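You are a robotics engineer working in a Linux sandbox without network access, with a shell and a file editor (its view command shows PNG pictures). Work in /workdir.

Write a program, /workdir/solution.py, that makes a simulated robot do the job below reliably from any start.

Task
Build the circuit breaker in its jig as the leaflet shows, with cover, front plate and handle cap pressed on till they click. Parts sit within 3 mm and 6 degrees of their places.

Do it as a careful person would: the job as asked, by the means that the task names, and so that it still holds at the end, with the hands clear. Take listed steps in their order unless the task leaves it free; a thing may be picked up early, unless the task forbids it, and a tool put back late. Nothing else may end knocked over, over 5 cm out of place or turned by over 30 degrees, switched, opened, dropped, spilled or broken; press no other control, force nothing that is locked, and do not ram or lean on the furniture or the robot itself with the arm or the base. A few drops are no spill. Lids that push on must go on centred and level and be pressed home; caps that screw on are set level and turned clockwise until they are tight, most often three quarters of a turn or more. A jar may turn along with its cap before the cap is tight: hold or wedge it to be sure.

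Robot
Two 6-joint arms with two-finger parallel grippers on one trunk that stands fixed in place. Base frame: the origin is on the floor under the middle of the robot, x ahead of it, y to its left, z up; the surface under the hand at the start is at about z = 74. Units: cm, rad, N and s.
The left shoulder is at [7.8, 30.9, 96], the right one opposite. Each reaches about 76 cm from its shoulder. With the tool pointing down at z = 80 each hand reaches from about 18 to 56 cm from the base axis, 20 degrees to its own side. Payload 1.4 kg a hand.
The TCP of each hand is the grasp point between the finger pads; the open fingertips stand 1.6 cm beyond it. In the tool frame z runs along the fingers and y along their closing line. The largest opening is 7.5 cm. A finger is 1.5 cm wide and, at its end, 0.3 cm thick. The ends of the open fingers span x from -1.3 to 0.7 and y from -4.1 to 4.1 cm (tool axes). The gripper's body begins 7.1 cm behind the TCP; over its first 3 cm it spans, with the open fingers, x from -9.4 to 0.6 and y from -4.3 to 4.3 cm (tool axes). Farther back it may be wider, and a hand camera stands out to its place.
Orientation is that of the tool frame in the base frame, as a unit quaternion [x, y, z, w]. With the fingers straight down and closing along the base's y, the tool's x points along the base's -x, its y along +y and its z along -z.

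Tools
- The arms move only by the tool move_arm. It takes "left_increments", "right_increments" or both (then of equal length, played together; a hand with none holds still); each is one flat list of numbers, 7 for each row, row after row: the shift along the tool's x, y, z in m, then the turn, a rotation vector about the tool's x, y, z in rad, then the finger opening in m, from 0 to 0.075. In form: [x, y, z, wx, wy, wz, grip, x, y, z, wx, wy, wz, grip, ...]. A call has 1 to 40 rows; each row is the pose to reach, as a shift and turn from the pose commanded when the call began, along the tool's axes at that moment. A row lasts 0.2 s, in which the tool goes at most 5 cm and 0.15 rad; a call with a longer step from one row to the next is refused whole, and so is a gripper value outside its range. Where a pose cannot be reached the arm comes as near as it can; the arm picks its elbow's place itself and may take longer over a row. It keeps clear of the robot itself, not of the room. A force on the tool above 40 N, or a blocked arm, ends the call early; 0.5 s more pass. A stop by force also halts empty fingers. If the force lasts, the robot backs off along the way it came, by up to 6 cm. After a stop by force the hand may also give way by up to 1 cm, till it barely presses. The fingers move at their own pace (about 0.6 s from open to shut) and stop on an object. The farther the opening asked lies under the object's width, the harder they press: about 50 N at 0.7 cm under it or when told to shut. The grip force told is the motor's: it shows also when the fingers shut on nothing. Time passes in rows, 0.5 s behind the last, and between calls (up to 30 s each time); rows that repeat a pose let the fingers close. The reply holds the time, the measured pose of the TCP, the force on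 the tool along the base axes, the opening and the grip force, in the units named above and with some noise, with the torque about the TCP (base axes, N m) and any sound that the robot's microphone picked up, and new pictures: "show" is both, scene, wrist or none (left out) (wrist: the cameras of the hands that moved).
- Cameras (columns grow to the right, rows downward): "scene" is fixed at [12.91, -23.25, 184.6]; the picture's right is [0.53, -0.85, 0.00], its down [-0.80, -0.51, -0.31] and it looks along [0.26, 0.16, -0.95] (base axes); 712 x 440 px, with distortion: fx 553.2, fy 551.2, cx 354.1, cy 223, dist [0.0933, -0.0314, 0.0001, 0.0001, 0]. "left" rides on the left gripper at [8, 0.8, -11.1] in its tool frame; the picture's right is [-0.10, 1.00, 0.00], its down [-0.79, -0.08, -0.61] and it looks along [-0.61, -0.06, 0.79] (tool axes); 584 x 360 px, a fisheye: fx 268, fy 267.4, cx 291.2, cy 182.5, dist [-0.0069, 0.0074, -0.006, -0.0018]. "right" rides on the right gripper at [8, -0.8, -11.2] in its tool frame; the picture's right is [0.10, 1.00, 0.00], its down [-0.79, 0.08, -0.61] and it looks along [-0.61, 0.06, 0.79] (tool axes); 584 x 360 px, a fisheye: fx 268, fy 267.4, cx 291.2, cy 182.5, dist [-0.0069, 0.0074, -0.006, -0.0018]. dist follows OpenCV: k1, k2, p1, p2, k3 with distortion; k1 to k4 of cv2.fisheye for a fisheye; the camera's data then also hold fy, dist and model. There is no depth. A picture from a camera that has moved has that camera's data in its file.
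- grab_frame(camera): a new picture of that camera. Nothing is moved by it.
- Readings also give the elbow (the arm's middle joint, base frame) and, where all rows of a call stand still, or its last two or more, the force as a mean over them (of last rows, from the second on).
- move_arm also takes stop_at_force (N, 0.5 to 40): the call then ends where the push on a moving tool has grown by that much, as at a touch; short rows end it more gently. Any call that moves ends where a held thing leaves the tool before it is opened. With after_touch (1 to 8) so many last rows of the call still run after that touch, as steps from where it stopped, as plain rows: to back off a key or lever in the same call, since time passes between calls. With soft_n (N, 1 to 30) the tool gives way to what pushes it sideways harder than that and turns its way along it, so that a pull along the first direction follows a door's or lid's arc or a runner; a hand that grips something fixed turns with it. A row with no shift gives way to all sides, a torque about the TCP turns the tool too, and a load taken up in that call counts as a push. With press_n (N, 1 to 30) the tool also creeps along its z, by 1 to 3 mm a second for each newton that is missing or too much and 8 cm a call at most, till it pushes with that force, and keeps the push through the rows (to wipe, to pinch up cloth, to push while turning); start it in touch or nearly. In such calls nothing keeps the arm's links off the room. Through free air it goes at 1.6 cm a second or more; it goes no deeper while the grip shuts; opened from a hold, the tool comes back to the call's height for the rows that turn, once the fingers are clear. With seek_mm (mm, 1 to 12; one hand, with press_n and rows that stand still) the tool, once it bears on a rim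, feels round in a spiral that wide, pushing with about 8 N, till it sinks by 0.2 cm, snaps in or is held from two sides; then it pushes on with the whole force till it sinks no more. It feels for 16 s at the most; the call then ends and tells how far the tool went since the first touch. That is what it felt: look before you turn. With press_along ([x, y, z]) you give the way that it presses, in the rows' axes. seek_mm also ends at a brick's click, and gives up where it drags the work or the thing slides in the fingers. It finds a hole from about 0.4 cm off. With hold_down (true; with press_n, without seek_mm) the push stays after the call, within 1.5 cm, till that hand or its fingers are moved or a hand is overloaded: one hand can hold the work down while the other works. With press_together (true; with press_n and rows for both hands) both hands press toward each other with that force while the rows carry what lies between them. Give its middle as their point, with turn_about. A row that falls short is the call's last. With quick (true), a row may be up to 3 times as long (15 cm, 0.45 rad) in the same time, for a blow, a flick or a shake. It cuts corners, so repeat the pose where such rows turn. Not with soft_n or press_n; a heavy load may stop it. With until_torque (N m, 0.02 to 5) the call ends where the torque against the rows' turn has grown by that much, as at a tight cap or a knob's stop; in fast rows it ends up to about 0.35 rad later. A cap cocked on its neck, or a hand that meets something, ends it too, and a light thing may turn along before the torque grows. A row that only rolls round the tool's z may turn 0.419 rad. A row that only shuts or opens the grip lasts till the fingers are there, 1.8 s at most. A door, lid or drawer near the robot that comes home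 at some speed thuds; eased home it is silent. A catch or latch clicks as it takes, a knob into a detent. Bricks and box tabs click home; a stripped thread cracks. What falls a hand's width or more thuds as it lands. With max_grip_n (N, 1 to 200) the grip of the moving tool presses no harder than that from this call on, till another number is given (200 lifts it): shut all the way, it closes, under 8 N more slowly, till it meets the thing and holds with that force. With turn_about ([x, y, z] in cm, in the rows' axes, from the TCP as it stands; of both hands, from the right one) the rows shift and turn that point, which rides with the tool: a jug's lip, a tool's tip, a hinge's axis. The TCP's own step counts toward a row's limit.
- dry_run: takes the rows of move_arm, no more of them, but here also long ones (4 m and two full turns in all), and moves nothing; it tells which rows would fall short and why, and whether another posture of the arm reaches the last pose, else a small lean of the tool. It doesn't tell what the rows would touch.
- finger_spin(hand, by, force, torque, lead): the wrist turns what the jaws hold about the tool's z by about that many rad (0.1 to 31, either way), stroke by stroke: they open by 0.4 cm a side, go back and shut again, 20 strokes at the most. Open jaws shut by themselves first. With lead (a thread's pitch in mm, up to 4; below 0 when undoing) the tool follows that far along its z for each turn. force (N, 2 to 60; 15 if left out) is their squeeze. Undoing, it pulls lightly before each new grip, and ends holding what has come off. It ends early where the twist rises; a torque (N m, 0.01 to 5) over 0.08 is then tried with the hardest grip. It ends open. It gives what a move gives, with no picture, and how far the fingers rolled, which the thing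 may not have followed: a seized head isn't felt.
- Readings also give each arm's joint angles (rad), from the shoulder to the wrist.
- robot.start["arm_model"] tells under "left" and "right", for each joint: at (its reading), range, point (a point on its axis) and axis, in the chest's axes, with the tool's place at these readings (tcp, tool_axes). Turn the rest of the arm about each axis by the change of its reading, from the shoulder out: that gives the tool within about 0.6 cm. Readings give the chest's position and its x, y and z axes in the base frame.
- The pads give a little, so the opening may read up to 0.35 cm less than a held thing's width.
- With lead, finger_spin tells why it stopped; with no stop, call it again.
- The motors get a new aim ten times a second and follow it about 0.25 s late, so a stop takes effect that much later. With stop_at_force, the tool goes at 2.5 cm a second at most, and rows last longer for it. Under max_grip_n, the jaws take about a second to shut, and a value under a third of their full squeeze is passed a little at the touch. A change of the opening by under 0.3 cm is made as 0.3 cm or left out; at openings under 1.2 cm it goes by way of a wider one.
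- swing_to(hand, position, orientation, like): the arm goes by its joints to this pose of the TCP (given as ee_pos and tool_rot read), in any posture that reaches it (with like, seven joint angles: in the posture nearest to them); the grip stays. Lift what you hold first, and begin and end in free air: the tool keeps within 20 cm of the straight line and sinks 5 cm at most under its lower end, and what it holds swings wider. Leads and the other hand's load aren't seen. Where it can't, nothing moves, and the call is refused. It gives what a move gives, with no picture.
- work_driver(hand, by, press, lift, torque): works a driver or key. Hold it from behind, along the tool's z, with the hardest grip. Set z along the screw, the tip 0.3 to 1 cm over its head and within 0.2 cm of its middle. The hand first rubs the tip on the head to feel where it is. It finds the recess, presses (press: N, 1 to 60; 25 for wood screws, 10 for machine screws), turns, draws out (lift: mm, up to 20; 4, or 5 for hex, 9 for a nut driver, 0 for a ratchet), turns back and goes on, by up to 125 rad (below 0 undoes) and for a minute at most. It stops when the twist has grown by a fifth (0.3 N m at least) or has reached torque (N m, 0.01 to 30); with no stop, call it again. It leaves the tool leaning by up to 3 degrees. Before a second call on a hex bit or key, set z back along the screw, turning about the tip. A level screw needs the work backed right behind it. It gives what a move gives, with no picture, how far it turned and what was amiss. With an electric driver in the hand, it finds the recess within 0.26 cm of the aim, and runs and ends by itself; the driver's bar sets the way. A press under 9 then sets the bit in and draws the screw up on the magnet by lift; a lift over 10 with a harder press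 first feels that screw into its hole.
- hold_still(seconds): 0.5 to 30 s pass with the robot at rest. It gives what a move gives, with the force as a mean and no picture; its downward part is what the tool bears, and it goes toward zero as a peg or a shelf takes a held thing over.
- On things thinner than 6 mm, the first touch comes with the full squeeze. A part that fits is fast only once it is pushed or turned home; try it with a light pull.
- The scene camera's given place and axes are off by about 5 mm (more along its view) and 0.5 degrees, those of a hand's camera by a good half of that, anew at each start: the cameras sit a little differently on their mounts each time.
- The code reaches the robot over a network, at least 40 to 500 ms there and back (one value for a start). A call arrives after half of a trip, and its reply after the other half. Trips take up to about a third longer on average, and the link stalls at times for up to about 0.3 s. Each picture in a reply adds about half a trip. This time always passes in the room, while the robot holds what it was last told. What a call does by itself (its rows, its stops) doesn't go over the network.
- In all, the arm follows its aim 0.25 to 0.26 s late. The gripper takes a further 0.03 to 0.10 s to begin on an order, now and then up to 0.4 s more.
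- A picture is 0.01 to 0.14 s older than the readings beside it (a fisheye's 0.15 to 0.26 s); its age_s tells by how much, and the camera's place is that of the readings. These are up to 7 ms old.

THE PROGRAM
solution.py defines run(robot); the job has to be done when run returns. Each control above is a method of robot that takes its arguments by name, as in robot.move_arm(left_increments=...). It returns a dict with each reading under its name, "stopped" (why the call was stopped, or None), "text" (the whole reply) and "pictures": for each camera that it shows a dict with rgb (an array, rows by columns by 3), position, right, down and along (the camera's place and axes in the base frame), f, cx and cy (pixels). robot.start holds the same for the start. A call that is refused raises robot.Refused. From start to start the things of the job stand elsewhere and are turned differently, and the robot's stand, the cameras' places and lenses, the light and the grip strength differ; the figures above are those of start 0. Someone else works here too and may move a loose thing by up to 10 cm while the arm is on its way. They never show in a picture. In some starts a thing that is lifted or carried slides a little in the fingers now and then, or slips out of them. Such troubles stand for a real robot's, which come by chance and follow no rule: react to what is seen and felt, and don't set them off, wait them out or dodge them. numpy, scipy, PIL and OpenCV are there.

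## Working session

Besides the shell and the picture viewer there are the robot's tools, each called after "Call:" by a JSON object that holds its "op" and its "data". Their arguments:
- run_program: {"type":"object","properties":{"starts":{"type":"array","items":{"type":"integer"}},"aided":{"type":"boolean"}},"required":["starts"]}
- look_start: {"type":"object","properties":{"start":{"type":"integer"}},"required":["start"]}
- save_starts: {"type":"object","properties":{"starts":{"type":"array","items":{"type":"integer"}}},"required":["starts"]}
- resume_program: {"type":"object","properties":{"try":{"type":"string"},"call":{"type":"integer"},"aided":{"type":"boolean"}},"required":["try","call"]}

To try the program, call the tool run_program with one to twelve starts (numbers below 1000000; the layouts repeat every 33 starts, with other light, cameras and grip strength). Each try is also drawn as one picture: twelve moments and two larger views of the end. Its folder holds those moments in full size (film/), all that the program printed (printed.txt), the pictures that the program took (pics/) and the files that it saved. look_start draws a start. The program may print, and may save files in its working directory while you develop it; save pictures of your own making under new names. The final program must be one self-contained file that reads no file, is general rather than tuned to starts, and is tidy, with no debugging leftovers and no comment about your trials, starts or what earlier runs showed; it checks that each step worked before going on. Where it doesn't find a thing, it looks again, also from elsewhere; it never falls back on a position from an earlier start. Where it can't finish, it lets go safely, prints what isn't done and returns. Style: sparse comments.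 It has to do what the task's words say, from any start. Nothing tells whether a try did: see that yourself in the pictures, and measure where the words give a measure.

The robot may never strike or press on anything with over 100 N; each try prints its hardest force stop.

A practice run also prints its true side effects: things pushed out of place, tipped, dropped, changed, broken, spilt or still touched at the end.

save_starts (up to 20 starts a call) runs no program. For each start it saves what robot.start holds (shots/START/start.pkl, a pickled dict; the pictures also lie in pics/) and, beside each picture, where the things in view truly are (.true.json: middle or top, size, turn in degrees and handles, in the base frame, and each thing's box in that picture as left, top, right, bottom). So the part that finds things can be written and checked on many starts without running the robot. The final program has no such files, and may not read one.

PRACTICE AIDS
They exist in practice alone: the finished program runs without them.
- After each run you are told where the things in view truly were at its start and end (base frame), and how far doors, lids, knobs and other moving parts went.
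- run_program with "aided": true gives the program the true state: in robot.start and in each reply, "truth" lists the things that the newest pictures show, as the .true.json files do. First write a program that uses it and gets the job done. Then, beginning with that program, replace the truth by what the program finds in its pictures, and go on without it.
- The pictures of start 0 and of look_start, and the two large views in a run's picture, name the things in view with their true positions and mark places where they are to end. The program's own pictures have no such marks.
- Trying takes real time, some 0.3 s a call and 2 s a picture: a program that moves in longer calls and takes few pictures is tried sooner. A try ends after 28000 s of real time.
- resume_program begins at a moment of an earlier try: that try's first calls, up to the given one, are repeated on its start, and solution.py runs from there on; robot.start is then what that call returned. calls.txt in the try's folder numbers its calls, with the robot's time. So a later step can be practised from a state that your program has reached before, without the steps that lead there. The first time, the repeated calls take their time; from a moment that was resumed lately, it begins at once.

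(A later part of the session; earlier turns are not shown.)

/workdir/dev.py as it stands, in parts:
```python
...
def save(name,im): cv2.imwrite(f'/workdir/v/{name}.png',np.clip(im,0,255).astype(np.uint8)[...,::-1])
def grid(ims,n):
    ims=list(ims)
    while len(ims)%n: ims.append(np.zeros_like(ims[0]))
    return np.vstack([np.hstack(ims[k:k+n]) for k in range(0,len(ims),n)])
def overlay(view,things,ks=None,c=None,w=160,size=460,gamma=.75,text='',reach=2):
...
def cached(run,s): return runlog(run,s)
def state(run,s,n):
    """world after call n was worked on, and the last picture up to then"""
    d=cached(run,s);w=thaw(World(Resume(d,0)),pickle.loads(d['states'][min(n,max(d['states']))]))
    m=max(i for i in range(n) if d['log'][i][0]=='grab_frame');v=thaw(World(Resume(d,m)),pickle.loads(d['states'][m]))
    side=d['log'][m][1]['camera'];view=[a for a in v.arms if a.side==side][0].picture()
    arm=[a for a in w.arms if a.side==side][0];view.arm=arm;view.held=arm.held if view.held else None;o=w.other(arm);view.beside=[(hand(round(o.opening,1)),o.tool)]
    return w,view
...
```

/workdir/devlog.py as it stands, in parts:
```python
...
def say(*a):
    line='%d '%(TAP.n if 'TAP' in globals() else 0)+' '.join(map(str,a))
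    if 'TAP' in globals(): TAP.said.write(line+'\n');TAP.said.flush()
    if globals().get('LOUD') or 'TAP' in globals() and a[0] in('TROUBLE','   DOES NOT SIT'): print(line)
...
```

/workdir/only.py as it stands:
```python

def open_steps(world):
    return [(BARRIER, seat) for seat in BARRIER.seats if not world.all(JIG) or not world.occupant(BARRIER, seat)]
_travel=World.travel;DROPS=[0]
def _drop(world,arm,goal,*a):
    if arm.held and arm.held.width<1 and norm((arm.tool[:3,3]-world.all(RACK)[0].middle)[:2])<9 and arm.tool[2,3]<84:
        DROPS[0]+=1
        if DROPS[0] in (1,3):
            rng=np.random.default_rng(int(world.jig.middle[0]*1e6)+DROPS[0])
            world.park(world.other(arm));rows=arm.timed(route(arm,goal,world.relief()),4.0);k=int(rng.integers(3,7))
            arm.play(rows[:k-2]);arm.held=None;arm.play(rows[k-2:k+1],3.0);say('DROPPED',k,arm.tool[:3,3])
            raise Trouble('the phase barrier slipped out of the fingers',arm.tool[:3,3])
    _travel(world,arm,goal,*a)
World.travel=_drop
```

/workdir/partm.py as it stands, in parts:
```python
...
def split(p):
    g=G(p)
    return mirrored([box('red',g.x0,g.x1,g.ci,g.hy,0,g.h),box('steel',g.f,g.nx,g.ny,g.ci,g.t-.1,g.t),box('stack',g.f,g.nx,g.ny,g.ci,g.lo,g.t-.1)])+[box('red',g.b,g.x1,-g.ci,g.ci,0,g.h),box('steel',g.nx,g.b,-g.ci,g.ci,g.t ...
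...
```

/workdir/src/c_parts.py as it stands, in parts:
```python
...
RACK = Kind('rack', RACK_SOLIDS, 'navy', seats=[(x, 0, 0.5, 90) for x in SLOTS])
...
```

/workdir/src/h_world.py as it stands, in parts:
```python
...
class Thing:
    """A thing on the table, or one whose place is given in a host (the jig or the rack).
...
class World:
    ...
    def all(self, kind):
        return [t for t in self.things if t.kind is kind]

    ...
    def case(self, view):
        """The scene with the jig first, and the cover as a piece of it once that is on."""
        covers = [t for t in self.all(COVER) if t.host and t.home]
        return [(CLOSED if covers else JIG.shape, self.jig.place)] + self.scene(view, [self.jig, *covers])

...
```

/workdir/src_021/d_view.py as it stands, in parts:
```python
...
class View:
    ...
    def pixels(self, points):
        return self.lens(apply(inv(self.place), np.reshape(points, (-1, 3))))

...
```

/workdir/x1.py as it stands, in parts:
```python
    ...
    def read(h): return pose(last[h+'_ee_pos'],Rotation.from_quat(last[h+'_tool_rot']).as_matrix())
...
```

Call:
{"op": "run_program", "data": {"starts": [1,2,3,4,6,7,12,19,22,32]}}

```text
start 1: the program ran to its end; ended at 632 s after 208 calls; force stops 0; side effects: none; picture: runs/022_start1/film.png
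truly, at the start (base frame, cm): fixed contact middle [55.8, 11.8, 75.7], turned -24.0 degrees; splitter pack middle [38.9, 12.2, 76.0], turned 131.0 degrees; trip unit middle [47.1, -42.1, 76.2], turned -160.0 degrees; fixed contact middle [57.3, -3.7, 75.7], turned -61.0 degrees; splitter pack middle [44.4, 7.0, 76.0], turned -109.0 degrees; trip unit middle [28.5, -18.4, 76.2], turned 156.0 degrees; fixed contact middle [60.4, 23.4, 75.7], turned -97.0 degrees; splitter pack middle [34.0, 17.3, 76.0], turned -95.0 degrees; trip unit middle [53.7, -33.2, 76.2], turned -167.0 degrees; contact crossbar middle [32.2, -1.1, 75.3], turned -112.0 degrees; toggle mechanism middle [43.6, 26.6, 77.8], turned -58.0 degrees; alarm switch middle [26.4, -24.7, 75.1], turned -172.0 degrees; shunt release middle [59.1, -43.5, 75.1], turned -82.0 degrees; phase barrier middle [41.1, 19.0, 77.3], turned 0.0 degrees; phase barrier middle [43.7, 19.0, 77.3], turned 0.0 degrees; phase barrier middle [46.3, 19.0, 77.3], turned 0.0 degrees
truly, at the end (base frame, cm): fixed contact middle [55.8, 11.8, 75.7], turned -24.0 degrees; splitter pack middle [38.9, 12.2, 76.0], turned 131.0 degrees; trip unit middle [47.1, -42.1, 76.2], turned -160.0 degrees; fixed contact middle [57.3, -3.7, 75.7], turned -61.0 degrees; splitter pack middle [44.4, 7.0, 76.0], turned -109.0 degrees; trip unit middle [28.5, -18.4, 76.2], turned 156.0 degrees; fixed contact middle [60.4, 23.4, 75.7], turned -97.0 degrees; splitter pack middle [34.0, 17.3, 76.0], turned -95.0 degrees; trip unit middle [53.7, -33.2, 76.2], turned -167.0 degrees; contact crossbar middle [32.2, -1.1, 75.3], turned -112.0 degrees; toggle mechanism middle [43.6, 26.6, 77.8], turned -58.0 degrees; alarm switch middle [26.4, -24.7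, 75.1], turned -172.0 degrees; shunt release middle [59.1, -43.5, 75.1], turned -82.0 degrees; phase barrier middle [41.1, 19.2, 77.3], turned 0.0 degrees; phase barrier middle [55.1, -16.6, 78.0], turned -90.0 degrees; phase barrier middle [46.1, 21.5, 77.6], turned 2.0 degrees
48 TROUBLE the phase barrier slipped out of the fingers
60 TROUBLE something stands next to the phase barrier
94 TROUBLE the phase barrier slipped out of the fingers
128 TROUBLE the fingers missed the phase barrier
141 TROUBLE the fingers missed the phase barrier
165 TROUBLE no phase barrier is to be seen
165 TROUBLE it cannot be taken hold of where it lies
167 TROUBLE it cannot be taken hold of where it lies
187 TROUBLE no phase barrier is to be seen
187 TROUBLE it cannot be taken hold of where it lies
207 TROUBLE no phase barrier is to be seen
207 TROUBLE it cannot be taken hold of where it lies
Stopped: it cannot be taken hold of where it lies. Not fitted: phase barrier, phase barrier.
calls 208 pictures 73 real 1119 cpu 250 MB 229

start 2: the program ran to its end; ended at 880 s after 285 calls; force stops 0; side effects: none; picture: runs/022_start2/film.png
truly, at the start (base frame, cm): fixed contact middle [37.1, 32.1, 75.7], turned -166.0 degrees; splitter pack middle [58.7, 8.8, 76.0], turned 22.0 degrees; trip unit middle [67.8, 7.9, 76.2], turned -31.0 degrees; fixed contact middle [52.0, 3.0, 75.7], turned -28.0 degrees; splitter pack middle [40.5, 14.6, 76.0], turned -52.0 degrees; trip unit middle [62.9, -21.1, 76.2], turned 67.0 degrees; fixed contact middle [60.3, 34.2, 75.7], turned -162.0 degrees; splitter pack middle [34.5, 18.3, 76.0], turned -133.0 degrees; trip unit middle [60.0, -36.4, 76.2], turned 176.0 degrees; contact crossbar middle [38.9, 2.6, 75.3],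 turned -115.0 degrees; toggle mechanism middle [60.4, 17.6, 77.8], turned -171.0 degrees; alarm switch middle [66.0, -13.4, 75.1], turned 92.0 degrees; shunt release middle [52.7, -27.6, 75.1], turned 91.0 degrees; phase barrier middle [46.1, 24.0, 77.3], turned 0.0 degrees; phase barrier middle [48.7, 24.0, 77.3], turned 0.0 degrees; phase barrier middle [51.3, 24.0, 77.3], turned 0.0 degrees
truly, at the end (base frame, cm): fixed contact middle [37.1, 32.1, 75.7], turned -166.0 degrees; splitter pack middle [58.7, 8.8, 76.0], turned 22.0 degrees; trip unit middle [67.8, 7.9, 76.2], turned -31.0 degrees; fixed contact middle [52.0, 3.0, 75.7], turned -28.0 degrees; splitter pack middle [40.5, 14.6, 76.0], turned -52.0 degrees; trip unit middle [62.9, -21.1, 76.2], turned 67.0 degrees; fixed contact middle [60.3, 34.2, 75.7], turned -162.0 degrees; splitter pack middle [34.5, 18.3, 76.0], turned -133.0 degrees; trip unit middle [60.0, -36.4, 76.2], turned 176.0 degrees; contact crossbar middle [38.9, 2.6, 75.3], turned -115.0 degrees; toggle mechanism middle [60.4, 17.6, 77.8], turned -171.0 degrees; alarm switch middle [66.0, -13.4, 75.1], turned 92.0 degrees; shunt release middle [52.7, -27.6, 75.1], turned 91.0 degrees; phase barrier middle [46.2, 24.0, 77.3], turned 0.0 degrees; phase barrier middle [60.1, -11.7, 78.0], turned -90.0 degrees; phase barrier middle [51.4, 24.0, 77.3], turned 0.0 degrees
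47 TROUBLE the phase barrier slipped out of the fingers
57 TROUBLE something stands next to the phase barrier
101 TROUBLE the phase barrier slipped out of the fingers
111 TROUBLE something stands next to the phase barrier
155 TROUBLE the fingers missed the phase barrier
168 TROUBLE the fingers missed the phase barrier
192 TROUBLE no phase barrier is to be seen
210 TROUBLE no phase barrier is to be seen
228 TROUBLE no phase barrier is to be seen
246 TROUBLE no phase barrier is to be seen
264 TROUBLE no phase barrier is to be seen
264 TROUBLE it cannot be taken hold of where it lies
284 TROUBLE no phase barrier is to be seen
Stopped: no phase barrier is to be seen. Not fitted: phase barrier, phase barrier.
calls 285 pictures 99 real 1490 cpu 340 MB 226

start 3: the program ran to its end; ended at 535 s after 161 calls; force stops 0; side effects: none; picture: runs/022_start3/film.png
truly, at the start (base frame, cm): fixed contact middle [55.4, -38.0, 75.7], turned 115.0 degrees; splitter pack middle [54.7, 0.0, 76.0], turned -80.0 degrees; trip unit middle [27.0, -23.4, 76.2], turned 0.0 degrees; fixed contact middle [24.5, 5.2, 75.7], turned 137.0 degrees; splitter pack middle [52.8, 22.2, 76.0], turned 4.0 degrees; trip unit middle [37.8, -45.9, 76.2], turned 170.0 degrees; fixed contact middle [55.1, -10.9, 75.7], turned 170.0 degrees; splitter pack middle [42.0, 21.8, 76.0], turned 34.0 degrees; trip unit middle [43.0, -58.2, 76.2], turned -7.0 degrees; contact crossbar middle [25.9, -7.7, 75.3], turned -109.0 degrees; toggle mechanism middle [28.2, 11.5, 77.8], turned 106.0 degrees; alarm switch middle [65.6, -40.6, 75.1], turned 64.0 degrees; shunt release middle [25.1, -62.4, 75.1], turned 152.0 degrees; phase barrier middle [36.1, 14.0, 77.3], turned 0.0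 degrees; phase barrier middle [38.7, 14.0, 77.3], turned 0.0 degrees; phase barrier middle [41.3, 14.0, 77.3], turned 0.0 degrees
truly, at the end (base frame, cm): fixed contact middle [55.4, -38.0, 75.7], turned 115.0 degrees; splitter pack middle [54.7, 0.0, 76.0], turned -80.0 degrees; trip unit middle [27.0, -23.4, 76.2], turned 0.0 degrees; fixed contact middle [24.5, 5.2, 75.7], turned 137.0 degrees; splitter pack middle [52.8, 22.2, 76.0], turned 4.0 degrees; trip unit middle [37.8, -45.9, 76.2], turned 170.0 degrees; fixed contact middle [55.1, -10.9, 75.7], turned 170.0 degrees; splitter pack middle [42.0, 21.8, 76.0], turned 34.0 degrees; trip unit middle [43.0, -58.2, 76.2], turned -7.0 degrees; contact crossbar middle [25.9, -7.7, 75.3], turned -109.0 degrees; toggle mechanism middle [28.2, 11.5, 77.8], turned 106.0 degrees; alarm switch middle [65.6, -40.6, 75.1], turned 64.0 degrees; shunt release middle [25.1, -62.4, 75.1], turned 152.0 degrees; phase barrier middle [38.1, 12.5, 77.3], turned 0.0 degrees; phase barrier middle [38.7, 14.2, 77.3], turned 0.0 degrees; phase barrier middle [41.4, 14.0, 77.3], turned 0.0 degrees
48 TROUBLE the phase barrier slipped out of the fingers
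62 TROUBLE the fingers missed the phase barrier
76 TROUBLE the fingers missed the phase barrier
90 TROUBLE the fingers missed the phase barrier
104 TROUBLE the fingers missed the phase barrier
118 TROUBLE the fingers missed the phase barrier
132 TROUBLE the fingers missed the phase barrier
146 TROUBLE the fingers missed the phase barrier
160 TROUBLE the fingers missed the phase barrier
Stopped: the fingers missed the phase barrier. Not fitted: phase barrier, phase barrier, phase barrier, phase barrier.
calls 161 pictures 51 real 785 cpu 91 MB 181

start 4: the program ran to its end; ended at 882 s after 259 calls; force stops 0; side effects: none; picture: runs/022_start4/film.png
truly, at the start (base frame, cm): fixed contact middle [32.7, 38.0, 75.7], turned 149.0 degrees; splitter pack middle [58.4, 6.3, 76.0], turned 155.0 degrees; trip unit middle [59.2, -4.9, 76.2], turned -78.0 degrees; fixed contact middle [59.3, 14.7, 75.7], turned 8.0 degrees; splitter pack middle [45.6, 38.3, 76.0], turned 177.0 degrees; trip unit middle [49.9, -28.2, 76.2], turned 28.0 degrees; fixed contact middle [57.0, 39.4, 75.7], turned -152.0 degrees; splitter pack middle [45.9, 5.8, 76.0], turned 0.0 degrees; trip unit middle [50.1, -21.0, 76.2], turned 156.0 degrees; contact crossbar middle [33.7, 21.0, 75.3], turned -8.0 degrees; toggle mechanism middle [44.6, 13.6, 77.8], turned 72.0 degrees; alarm switch middle [53.7, -44.8, 75.1], turned 144.0 degrees; shunt release middle [57.9, -30.4, 75.1], turned 60.0 degrees; phase barrier middle [41.1, 29.0, 77.3], turned 0.0 degrees; phase barrier middle [43.7, 29.0, 77.3], turned 0.0 degrees; phase barrier middle [46.3, 29.0, 77.3], turned 0.0 degrees
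truly, at the end (base frame, cm): fixed contact middle [32.7, 38.0, 75.7], turned 149.0 degrees; splitter pack middle [58.4, 6.3, 76.0], turned 155.0 degrees; trip unit middle [59.2, -4.9, 76.2], turned -78.0 degrees; fixed contact middle [59.3, 14.7, 75.7], turned 8.0 degrees; splitter pack middle [45.6, 38.3, 76.0], turned 177.0 degrees; trip unit middle [49.9, -28.2, 76.2], turned 28.0 degrees; fixed contact middle [57.0, 39.4, 75.7], turned -152.0 degrees; splitter pack middle [45.9, 5.8, 76.0], turned 0.0 degrees; trip unit middle [50.1, -21.0, 76.2], turned 156.0 degrees; contact crossbar middle [33.7, 21.0, 75.3], turned -8.0 degrees; toggle mechanism middle [44.6, 13.6, 77.8], turned 72.0 degrees; alarm switch middle [53.7, -44.8, 75.1], turned 144.0 degrees; shunt release middle [57.9, -30.4, 75.1], turned 60.0 degrees; phase barrier middle [55.1, -6.7, 78.0], turned -90.0 degrees; phase barrier middle [55.1, -3.3, 78.0], turned -90.0 degrees; phase barrier middle [48.1, 24.5, 74.5], turned 105.0 degrees
47 TROUBLE the phase barrier slipped out of the fingers
59 TROUBLE the fingers do not get down round the phase barrier
76 TROUBLE the fingers missed the phase barrier
90 TROUBLE the fingers missed the phase barrier
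138 TROUBLE the phase barrier slipped out of the fingers
148 TROUBLE something stands next to the phase barrier
186 TROUBLE the fingers missed the phase barrier
192 TROUBLE it cannot be taken hold of where it lies
198 TROUBLE it cannot be taken hold of where it lies
211 TROUBLE the fingers do not get down round the phase barrier
225 TROUBLE the fingers missed the phase barrier
231 TROUBLE it cannot be taken hold of where it lies
246 TROUBLE the fingers missed the phase barrier
252 TROUBLE it cannot be taken hold of where it lies
258 TROUBLE it cannot be taken hold of where it lies
Stopped: it cannot be taken hold of where it lies. Not fitted: phase barrier, phase barrier.
calls 259 pictures 81 real 1340 cpu 244 MB 227

start 6: the program ran to its end; ended at 949 s after 318 calls; force stops 0; side effects: none; picture: runs/022_start6/film.png
truly, at the start (base frame, cm): fixed contact middle [50.6, 24.9, 75.7], turned 64.0 degrees; splitter pack middle [64.3, -17.5, 76.0], turned -74.0 degrees; trip unit middle [34.8, -22.6, 76.2], turned -95.0 degrees; fixed contact middle [34.5, -12.0, 75.7], turned -7.0 degrees; splitter pack middle [50.1, -5.0, 76.0], turned -87.0 degrees; trip unit middle [46.2, -51.2, 76.2], turned -82.0 degrees; fixed contact middle [64.6, -28.5, 75.7], turned -83.0 degrees; splitter pack middle [34.5, 3.1, 76.0], turned -56.0 degrees; trip unit middle [59.0, -46.6, 76.2], turned 151.0 degrees; contact crossbar middle [63.4, 15.1, 75.3], turned -36.0 degrees; toggle mechanism middle [54.7, -0.6, 77.8], turned -2.0 degrees; alarm switch middle [52.4, -51.5, 75.1], turned -60.0 degrees; shunt release middle [64.6, -35.3, 75.1], turned -31.0 degrees; phase barrier middle [46.1, 14.0, 77.3], turned 0.0 degrees; phase barrier middle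 [48.7, 14.0, 77.3], turned 0.0 degrees; phase barrier middle [51.3, 14.0, 77.3], turned 0.0 degrees
truly, at the end (base frame, cm): fixed contact middle [50.6, 25.0, 75.7], turned 66.0 degrees; splitter pack middle [64.3, -17.5, 76.0], turned -74.0 degrees; trip unit middle [34.6, -22.4, 76.2], turned -92.0 degrees; fixed contact middle [34.5, -12.0, 75.7], turned -7.0 degrees; splitter pack middle [50.1, -5.0, 76.0], turned -87.0 degrees; trip unit middle [46.2, -51.2, 76.2], turned -82.0 degrees; fixed contact middle [64.6, -28.5, 75.7], turned -83.0 degrees; splitter pack middle [34.5, 3.1, 76.0], turned -56.0 degrees; trip unit middle [59.0, -46.6, 76.2], turned 151.0 degrees; contact crossbar middle [63.4, 15.1, 75.3], turned -36.0 degrees; toggle mechanism middle [54.7, -0.6, 77.8], turned -2.0 degrees; alarm switch middle [52.4, -51.5, 75.1], turned -60.0 degrees; shunt release middle [64.6, -35.3, 75.1], turned -31.0 degrees; phase barrier middle [39.9, -21.7, 78.0], turned -90.0 degrees; phase barrier middle [60.0, -21.7, 78.0], turned -90.0 degrees; phase barrier middle [51.2, 14.0, 76.7], turned 0.0 degrees
48 TROUBLE the phase barrier slipped out of the fingers
59 TROUBLE something stands next to the phase barrier
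93 TROUBLE the phase barrier slipped out of the fingers
103 TROUBLE something stands next to the phase barrier
147 TROUBLE the fingers missed the phase barrier
160 TROUBLE the fingers missed the phase barrier
184 TROUBLE no phase barrier is to be seen
268 TROUBLE it cannot be taken hold of where it lies
275 TROUBLE it cannot be taken hold of where it lies
281 TROUBLE it cannot be taken hold of where it lies
287 TROUBLE it cannot be taken hold of where it lies
293 TROUBLE it cannot be taken hold of where it lies
299 TROUBLE it cannot be taken hold of where it lies
305 TROUBLE it cannot be taken hold of where it lies
311 TROUBLE it cannot be taken hold of where it lies
317 TROUBLE it cannot be taken hold of where it lies
Stopped: it cannot be taken hold of where it lies. Not fitted: phase barrier.
calls 318 pictures 101 real 1345 cpu 198 MB 230

start 7: the program ran to its end; ended at 1015 s after 294 calls; force stops 0; side effects: none; picture: runs/022_start7/film.png
truly, at the start (base frame, cm): fixed contact middle [56.2, 13.1, 75.7], turned -123.0 degrees; splitter pack middle [65.7, 14.7, 76.0], turned -61.0 degrees; trip unit middle [58.8, -25.5, 76.2], turned 126.0 degrees; fixed contact middle [42.1, 14.3, 75.7], turned -28.0 degrees; splitter pack middle [28.2, 16.5, 76.0], turned -98.0 degrees; trip unit middle [50.8, -34.3, 76.2], turned 126.0 degrees; fixed contact middle [64.7, 29.4, 75.7], turned -180.0 degrees; splitter pack middle [46.5, 5.4, 76.0], turned -163.0 degrees; trip unit middle [49.4, -23.8, 76.2], turned -105.0 degrees; contact crossbar middle [29.9, -4.9, 75.3], turned -111.0 degrees; toggle mechanism middle [61.6, -5.3, 77.8], turned -30.0 degrees; alarm switch middle [59.7, -11.8, 75.1], turned -27.0 degrees; shunt release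 middle [52.3, -45.0, 75.1], turned -73.0 degrees; phase barrier middle [41.1, 24.0, 77.3], turned 0.0 degrees; phase barrier middle [43.7, 24.0, 77.3], turned 0.0 degrees; phase barrier middle [46.3, 24.0, 77.3], turned 0.0 degrees
truly, at the end (base frame, cm): fixed contact middle [56.2, 13.1, 75.7], turned -123.0 degrees; splitter pack middle [65.7, 14.7, 76.0], turned -61.0 degrees; trip unit middle [58.8, -25.5, 76.2], turned 126.0 degrees; fixed contact middle [41.1, 12.3, 75.7], turned -19.0 degrees; splitter pack middle [28.2, 16.5, 76.0], turned -98.0 degrees; trip unit middle [50.8, -34.3, 76.2], turned 126.0 degrees; fixed contact middle [64.7, 29.4, 75.7], turned -180.0 degrees; splitter pack middle [46.5, 5.4, 76.0], turned -163.0 degrees; trip unit middle [49.4, -23.8, 76.2], turned -105.0 degrees; contact crossbar middle [29.9, -4.9, 75.3], turned -111.0 degrees; toggle mechanism middle [61.6, -5.3, 77.8], turned -30.0 degrees; alarm switch middle [59.7, -11.8, 75.1], turned -27.0 degrees; shunt release middle [52.3, -45.0, 75.1], turned -73.0 degrees; phase barrier middle [38.8, 21.7, 75.4], turned -123.0 degrees; phase barrier middle [55.1, -11.7, 78.0], turned -90.0 degrees; phase barrier middle [55.1, -8.3, 78.0], turned -90.0 degrees
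48 TROUBLE the phase barrier slipped out of the fingers
59 TROUBLE something stands next to the phase barrier
70 TROUBLE the rack is not where it was
81 TROUBLE the rack is not where it was
122 TROUBLE something stands next to the phase barrier
132 TROUBLE something stands next to the phase barrier
146 TROUBLE the phase barrier slipped out of the fingers
190 TROUBLE the fingers missed the phase barrier
203 TROUBLE the fingers do not get down round the phase barrier
217 TROUBLE the fingers missed the phase barrier
233 TROUBLE the fingers missed the phase barrier
247 TROUBLE the fingers missed the phase barrier
253 TROUBLE it cannot be taken hold of where it lies
266 TROUBLE the fingers missed the phase barrier
280 TROUBLE the fingers missed the phase barrier
293 TROUBLE the fingers missed the phase barrier
Stopped: the fingers missed the phase barrier. Not fitted: phase barrier, phase barrier.
calls 294 pictures 86 real 1569 cpu 365 MB 227

start 12: the program ran to its end; ended at 977 s after 396 calls; force stops 0; side effects: none; picture: runs/022_start12/film.png
truly, at the start (base frame, cm): fixed contact middle [27.9, 12.9, 75.7], turned 95.0 degrees; splitter pack middle [37.6, 13.1, 76.0], turned -11.0 degrees; trip unit middle [50.9, -24.5, 76.2], turned -9.0 degrees; fixed contact middle [52.2, 25.7, 75.7], turned 62.0 degrees; splitter pack middle [24.8, -4.5, 76.0], turned -11.0 degrees; trip unit middle [42.6, -29.2, 76.2], turned 152.0 degrees; fixed contact middle [45.2, 8.0, 75.7], turned -120.0 degrees; splitter pack middle [53.1, 5.9, 76.0], turned 104.0 degrees; trip unit middle [38.2, -52.5, 76.2], turned 102.0 degrees; contact crossbar middle [30.9, 3.8, 75.3], turned -1.0 degrees; toggle mechanism middle [47.0, 32.8, 77.8], turned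 152.0 degrees; alarm switch middle [51.7, -33.1, 75.1], turned 21.0 degrees; shunt release middle [55.3, -40.4, 75.1], turned -115.0 degrees; phase barrier middle [36.1, 24.0, 77.3], turned 0.0 degrees; phase barrier middle [38.7, 24.0, 77.3], turned 0.0 degrees; phase barrier middle [41.3, 24.0, 77.3], turned 0.0 degrees
truly, at the end (base frame, cm): fixed contact middle [27.9, 12.9, 75.7], turned 95.0 degrees; splitter pack middle [37.6, 13.1, 76.0], turned -11.0 degrees; trip unit middle [50.9, -24.5, 76.2], turned -9.0 degrees; fixed contact middle [52.2, 25.7, 75.7], turned 62.0 degrees; splitter pack middle [24.8, -4.5, 76.0], turned -11.0 degrees; trip unit middle [42.6, -29.2, 76.2], turned 152.0 degrees; fixed contact middle [45.2, 8.0, 75.7], turned -120.0 degrees; splitter pack middle [53.1, 5.9, 76.0], turned 104.0 degrees; trip unit middle [38.2, -52.5, 76.2], turned 102.0 degrees; contact crossbar middle [30.9, 3.8, 75.3], turned -1.0 degrees; toggle mechanism middle [47.0, 32.8, 77.8], turned 152.0 degrees; alarm switch middle [51.7, -33.1, 75.1], turned 21.0 degrees; shunt release middle [55.3, -40.4, 75.1], turned -115.0 degrees; phase barrier middle [36.1, 23.8, 77.3], turned 0.0 degrees; phase barrier middle [50.1, -11.7, 78.0], turned -90.0 degrees; phase barrier middle [50.0, -8.2, 78.0], turned -90.0 degrees
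49 TROUBLE the phase barrier slipped out of the fingers
60 TROUBLE something stands next to the phase barrier
94 TROUBLE the phase barrier slipped out of the fingers
105 TROUBLE something stands next to the phase barrier
139 TROUBLE the fingers missed the phase barrier
152 TROUBLE the fingers missed the phase barrier
158 TROUBLE it cannot be taken hold of where it lies
164 TROUBLE it cannot be taken hold of where it lies
295 TROUBLE the phase barrier does not go in
380 TROUBLE the phase barrier does not go in
395 TROUBLE it cannot be taken hold of where it lies
395 TROUBLE it cannot be taken hold of where it lies
395 TROUBLE it cannot be taken hold of where it lies
Stopped: it cannot be taken hold of where it lies. Not fitted: phase barrier, phase barrier.
calls 396 pictures 132 real 1479 cpu 197 MB 229

start 19: the program ran to its end; ended at 1005 s after 366 calls; force stops 0; side effects: none; picture: runs/022_start19/film.png
truly, at the start (base frame, cm): fixed contact middle [50.9, 33.0, 75.7], turned -142.0 degrees; splitter pack middle [23.6, -3.0, 76.0], turned 0.0 degrees; trip unit middle [53.8, -34.7, 76.2], turned -15.0 degrees; fixed contact middle [41.3, 18.5, 75.7], turned 177.0 degrees; splitter pack middle [31.0, 39.3, 76.0], turned -158.0 degrees; trip unit middle [41.1, -29.3, 76.2], turned 131.0 degrees; fixed contact middle [54.1, 24.3, 75.7], turned -51.0 degrees; splitter pack middle [24.1, 10.9, 76.0], turned -178.0 degrees; trip unit middle [49.3, -23.3, 76.2], turned 157.0 degrees; contact crossbar middle [42.6, 42.6, 75.3], turned 79.0 degrees; toggle mechanism middle [36.9, 17.0, 77.8], turned -6.0 degrees; alarm switch middle [27.2, -11.5, 75.1], turned -150.0 degrees; shunt release middle [54.5, -43.4, 75.1], turned 116.0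 degrees; phase barrier middle [36.1, 29.0, 77.3], turned 0.0 degrees; phase barrier middle [38.7, 29.0, 77.3], turned 0.0 degrees; phase barrier middle [41.3, 29.0, 77.3], turned 0.0 degrees
truly, at the end (base frame, cm): fixed contact middle [50.9, 33.0, 75.7], turned -142.0 degrees; splitter pack middle [23.6, -3.0, 76.0], turned 0.0 degrees; trip unit middle [53.8, -34.7, 76.2], turned -15.0 degrees; fixed contact middle [41.3, 18.5, 75.7], turned 177.0 degrees; splitter pack middle [31.0, 39.3, 76.0], turned -158.0 degrees; trip unit middle [41.1, -29.3, 76.2], turned 131.0 degrees; fixed contact middle [54.1, 24.3, 75.7], turned -51.0 degrees; splitter pack middle [24.1, 10.9, 76.0], turned -178.0 degrees; trip unit middle [49.3, -23.3, 76.2], turned 157.0 degrees; contact crossbar middle [42.6, 42.6, 75.3], turned 79.0 degrees; toggle mechanism middle [36.7, 23.5, 76.1], turned -2.0 degrees; alarm switch middle [27.2, -11.5, 75.1], turned -150.0 degrees; shunt release middle [54.5, -43.4, 75.1], turned 116.0 degrees; phase barrier middle [29.9, -6.7, 78.0], turned 90.0 degrees; phase barrier middle [50.0, -3.3, 78.0], turned -90.0 degrees; phase barrier middle [43.1, 29.0, 76.2], turned 161.0 degrees
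47 TROUBLE the phase barrier slipped out of the fingers
173 TROUBLE the phase barrier slipped out of the fingers
183 TROUBLE something stands next to the phase barrier
270 TROUBLE something stands next to the phase barrier
283 TROUBLE the fingers missed the phase barrier
296 TROUBLE the fingers missed the phase barrier
305 TROUBLE the phase barrier is not where it was
319 TROUBLE the fingers missed the phase barrier
330 TROUBLE the fingers do not get down round the phase barrier
342 TROUBLE the fingers do not get down round the phase barrier
352 TROUBLE the phase barrier is not where it was
365 TROUBLE the fingers missed the phase barrier
Stopped: the fingers missed the phase barrier. Not fitted: phase barrier.
calls 366 pictures 111 real 1825 cpu 468 MB 227

start 22: the program ran to its end; ended at 759 s after 254 calls; force stops 0; side effects: none; picture: runs/022_start22/film.png
truly, at the start (base frame, cm): fixed contact middle [34.9, -5.8, 75.7], turned 171.0 degrees; splitter pack middle [53.4, 11.4, 76.0], turned -82.0 degrees; trip unit middle [65.4, -13.3, 76.2], turned -23.0 degrees; fixed contact middle [65.2, -2.7, 75.7], turned 133.0 degrees; splitter pack middle [57.0, 17.4, 76.0], turned -176.0 degrees; trip unit middle [50.2, -46.4, 76.2], turned -32.0 degrees; fixed contact middle [65.1, 5.3, 75.7], turned 40.0 degrees; splitter pack middle [58.9, 11.2, 76.0], turned 7.0 degrees; trip unit middle [61.8, -42.1, 76.2], turned 131.0 degrees; contact crossbar middle [42.1, 13.1, 75.3], turned 128.0 degrees; toggle mechanism middle [51.4, 41.7, 77.8], turned 144.0 degrees; alarm switch middle [62.3, -22.8, 75.1], turned -153.0 degrees; shunt release middle [44.7, -32.0, 75.1], turned 91.0 degrees; phase barrier middle [46.1, 29.0, 77.3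], turned 0.0 degrees; phase barrier middle [48.7, 29.0, 77.3], turned 0.0 degrees; phase barrier middle [51.3, 29.0, 77.3], turned 0.0 degrees
truly, at the end (base frame, cm): fixed contact middle [34.9, -5.8, 75.7], turned 171.0 degrees; splitter pack middle [53.4, 11.4, 76.0], turned -82.0 degrees; trip unit middle [65.4, -13.3, 76.2], turned -23.0 degrees; fixed contact middle [65.2, -2.7, 75.7], turned 133.0 degrees; splitter pack middle [57.0, 17.4, 76.0], turned -176.0 degrees; trip unit middle [50.2, -46.4, 76.2], turned -32.0 degrees; fixed contact middle [65.1, 5.3, 75.7], turned 40.0 degrees; splitter pack middle [58.9, 11.2, 76.0], turned 7.0 degrees; trip unit middle [61.8, -42.1, 76.2], turned 131.0 degrees; contact crossbar middle [42.1, 13.1, 75.3], turned 128.0 degrees; toggle mechanism middle [51.4, 41.7, 77.8], turned 144.0 degrees; alarm switch middle [62.3, -22.8, 75.1], turned -153.0 degrees; shunt release middle [44.7, -32.0, 75.1], turned 91.0 degrees; phase barrier middle [47.3, 17.8, 76.8], turned -3.0 degrees; phase barrier middle [60.1, -6.7, 78.0], turned -90.0 degrees; phase barrier middle [51.3, 29.1, 77.3], turned 0.0 degrees
47 TROUBLE the phase barrier slipped out of the fingers
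57 TROUBLE something stands next to the phase barrier
103 TROUBLE something stands next to the phase barrier
113 TROUBLE something stands next to the phase barrier
127 TROUBLE the phase barrier slipped out of the fingers
137 TROUBLE the phase barrier is not where it was
179 TROUBLE the fingers missed the phase barrier
185 TROUBLE it cannot be taken hold of where it lies
200 TROUBLE the fingers missed the phase barrier
206 TROUBLE it cannot be taken hold of where it lies
212 TROUBLE it cannot be taken hold of where it lies
218 TROUBLE it cannot be taken hold of where it lies
231 TROUBLE the fingers do not get down round the phase barrier
248 TROUBLE the fingers missed the phase barrier
254 TROUBLE it cannot be taken hold of where it lies
Stopped: it cannot be taken hold of where it lies. Not fitted: phase barrier, phase barrier.
calls 254 pictures 88 real 1186 cpu 209 MB 227

start 32: the program ran to its end; ended at 779 s after 226 calls; force stops 0; side effects: none; picture: runs/022_start32/film.png
truly, at the start (base frame, cm): fixed contact middle [53.7, 34.9, 75.7], turned -94.0 degrees; splitter pack middle [39.8, -10.6, 76.0], turned -93.0 degrees; trip unit middle [68.1, -21.5, 76.2], turned -136.0 degrees; fixed contact middle [39.8, -4.3, 75.7], turned 143.0 degrees; splitter pack middle [55.0, 9.6, 76.0], turned 72.0 degrees; trip unit middle [60.8, -18.3, 76.2], turned -71.0 degrees; fixed contact middle [44.7, 14.4, 75.7], turned 120.0 degrees; splitter pack middle [66.0, 12.4, 76.0], turned -122.0 degrees; trip unit middle [41.3, -45.7, 76.2], turned -86.0 degrees; contact crossbar middle [44.5, 40.6, 75.3], turned 73.0 degrees; toggle mechanism middle [57.5, 17.4, 77.8], turned 146.0 degrees; alarm switch middle [47.4, -50.1, 75.1], turned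 -83.0 degrees; shunt release middle [55.7, -35.1, 75.1], turned 24.0 degrees; phase barrier middle [51.1, 29.0, 77.3], turned 0.0 degrees; phase barrier middle [53.7, 29.0, 77.3], turned 0.0 degrees; phase barrier middle [56.3, 29.0, 77.3], turned 0.0 degrees
truly, at the end (base frame, cm): fixed contact middle [53.7, 34.9, 75.7], turned -94.0 degrees; splitter pack middle [39.8, -10.6, 76.0], turned -93.0 degrees; trip unit middle [68.1, -21.5, 76.2], turned -136.0 degrees; fixed contact middle [39.8, -4.3, 75.7], turned 143.0 degrees; splitter pack middle [55.0, 9.6, 76.0], turned 72.0 degrees; trip unit middle [60.8, -18.3, 76.2], turned -71.0 degrees; fixed contact middle [44.7, 14.4, 75.7], turned 120.0 degrees; splitter pack middle [66.0, 12.4, 76.0], turned -122.0 degrees; trip unit middle [41.3, -45.7, 76.2], turned -86.0 degrees; contact crossbar middle [44.5, 40.6, 75.3], turned 73.0 degrees; toggle mechanism middle [57.5, 17.4, 77.8], turned 145.0 degrees; alarm switch middle [47.4, -50.1, 75.1], turned -83.0 degrees; shunt release middle [55.7, -35.1, 75.1], turned 24.0 degrees; phase barrier middle [51.1, 28.3, 77.3], turned 0.0 degrees; phase barrier middle [65.0, -6.7, 78.0], turned -90.0 degrees; phase barrier middle [56.0, 21.5, 76.1], turned -40.0 degrees
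46 TROUBLE the fingers do not get down round the phase barrier
61 TROUBLE the phase barrier slipped out of the fingers
110 TROUBLE something stands next to the phase barrier
120 TROUBLE something stands next to the phase barrier
137 TROUBLE the phase barrier slipped out of the fingers
185 TROUBLE something stands next to the phase barrier
191 TROUBLE it cannot be taken hold of where it lies
197 TROUBLE it cannot be taken hold of where it lies
203 TROUBLE it cannot be taken hold of where it lies
205 TROUBLE it cannot be taken hold of where it lies
211 TROUBLE it cannot be taken hold of where it lies
217 TROUBLE it cannot be taken hold of where it lies
219 TROUBLE it cannot be taken hold of where it lies
225 TROUBLE it cannot be taken hold of where it lies
Stopped: it cannot be taken hold of where it lies. Not fitted: phase barrier, phase barrier.
calls 226 pictures 73 real 1341 cpu 304 MB 234
```

```bash
cd /workdir
./py <<'E'
import dev;dev.LOUD=False
ims=[]
for s in (1,2,3,4,6,7,12,19,22,32):
    L=open('runs/022_start%d/say.txt'%s).read().split('\n')
    d=cached(22,s)
    for n in [int(l.split()[0]) for l in L if 'DROPPED' in l][:2]:
        m=[i for i in range(n,len(d['log'])) if d['log'][i][0]=='grab_frame'][1]
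        w,v=state(22,s,m+1);r=w.all(RACK)[0]
        ims.append(overlay(v,[(RACK.shape,r.place)],[],v.pixels(r.middle+(-2,-3,1))[0],270,300,text='%d:%d'%(s,m+1)))
    cached.cache_clear()
save('a',grid(ims,5))
E
```

```text
(no output)
```

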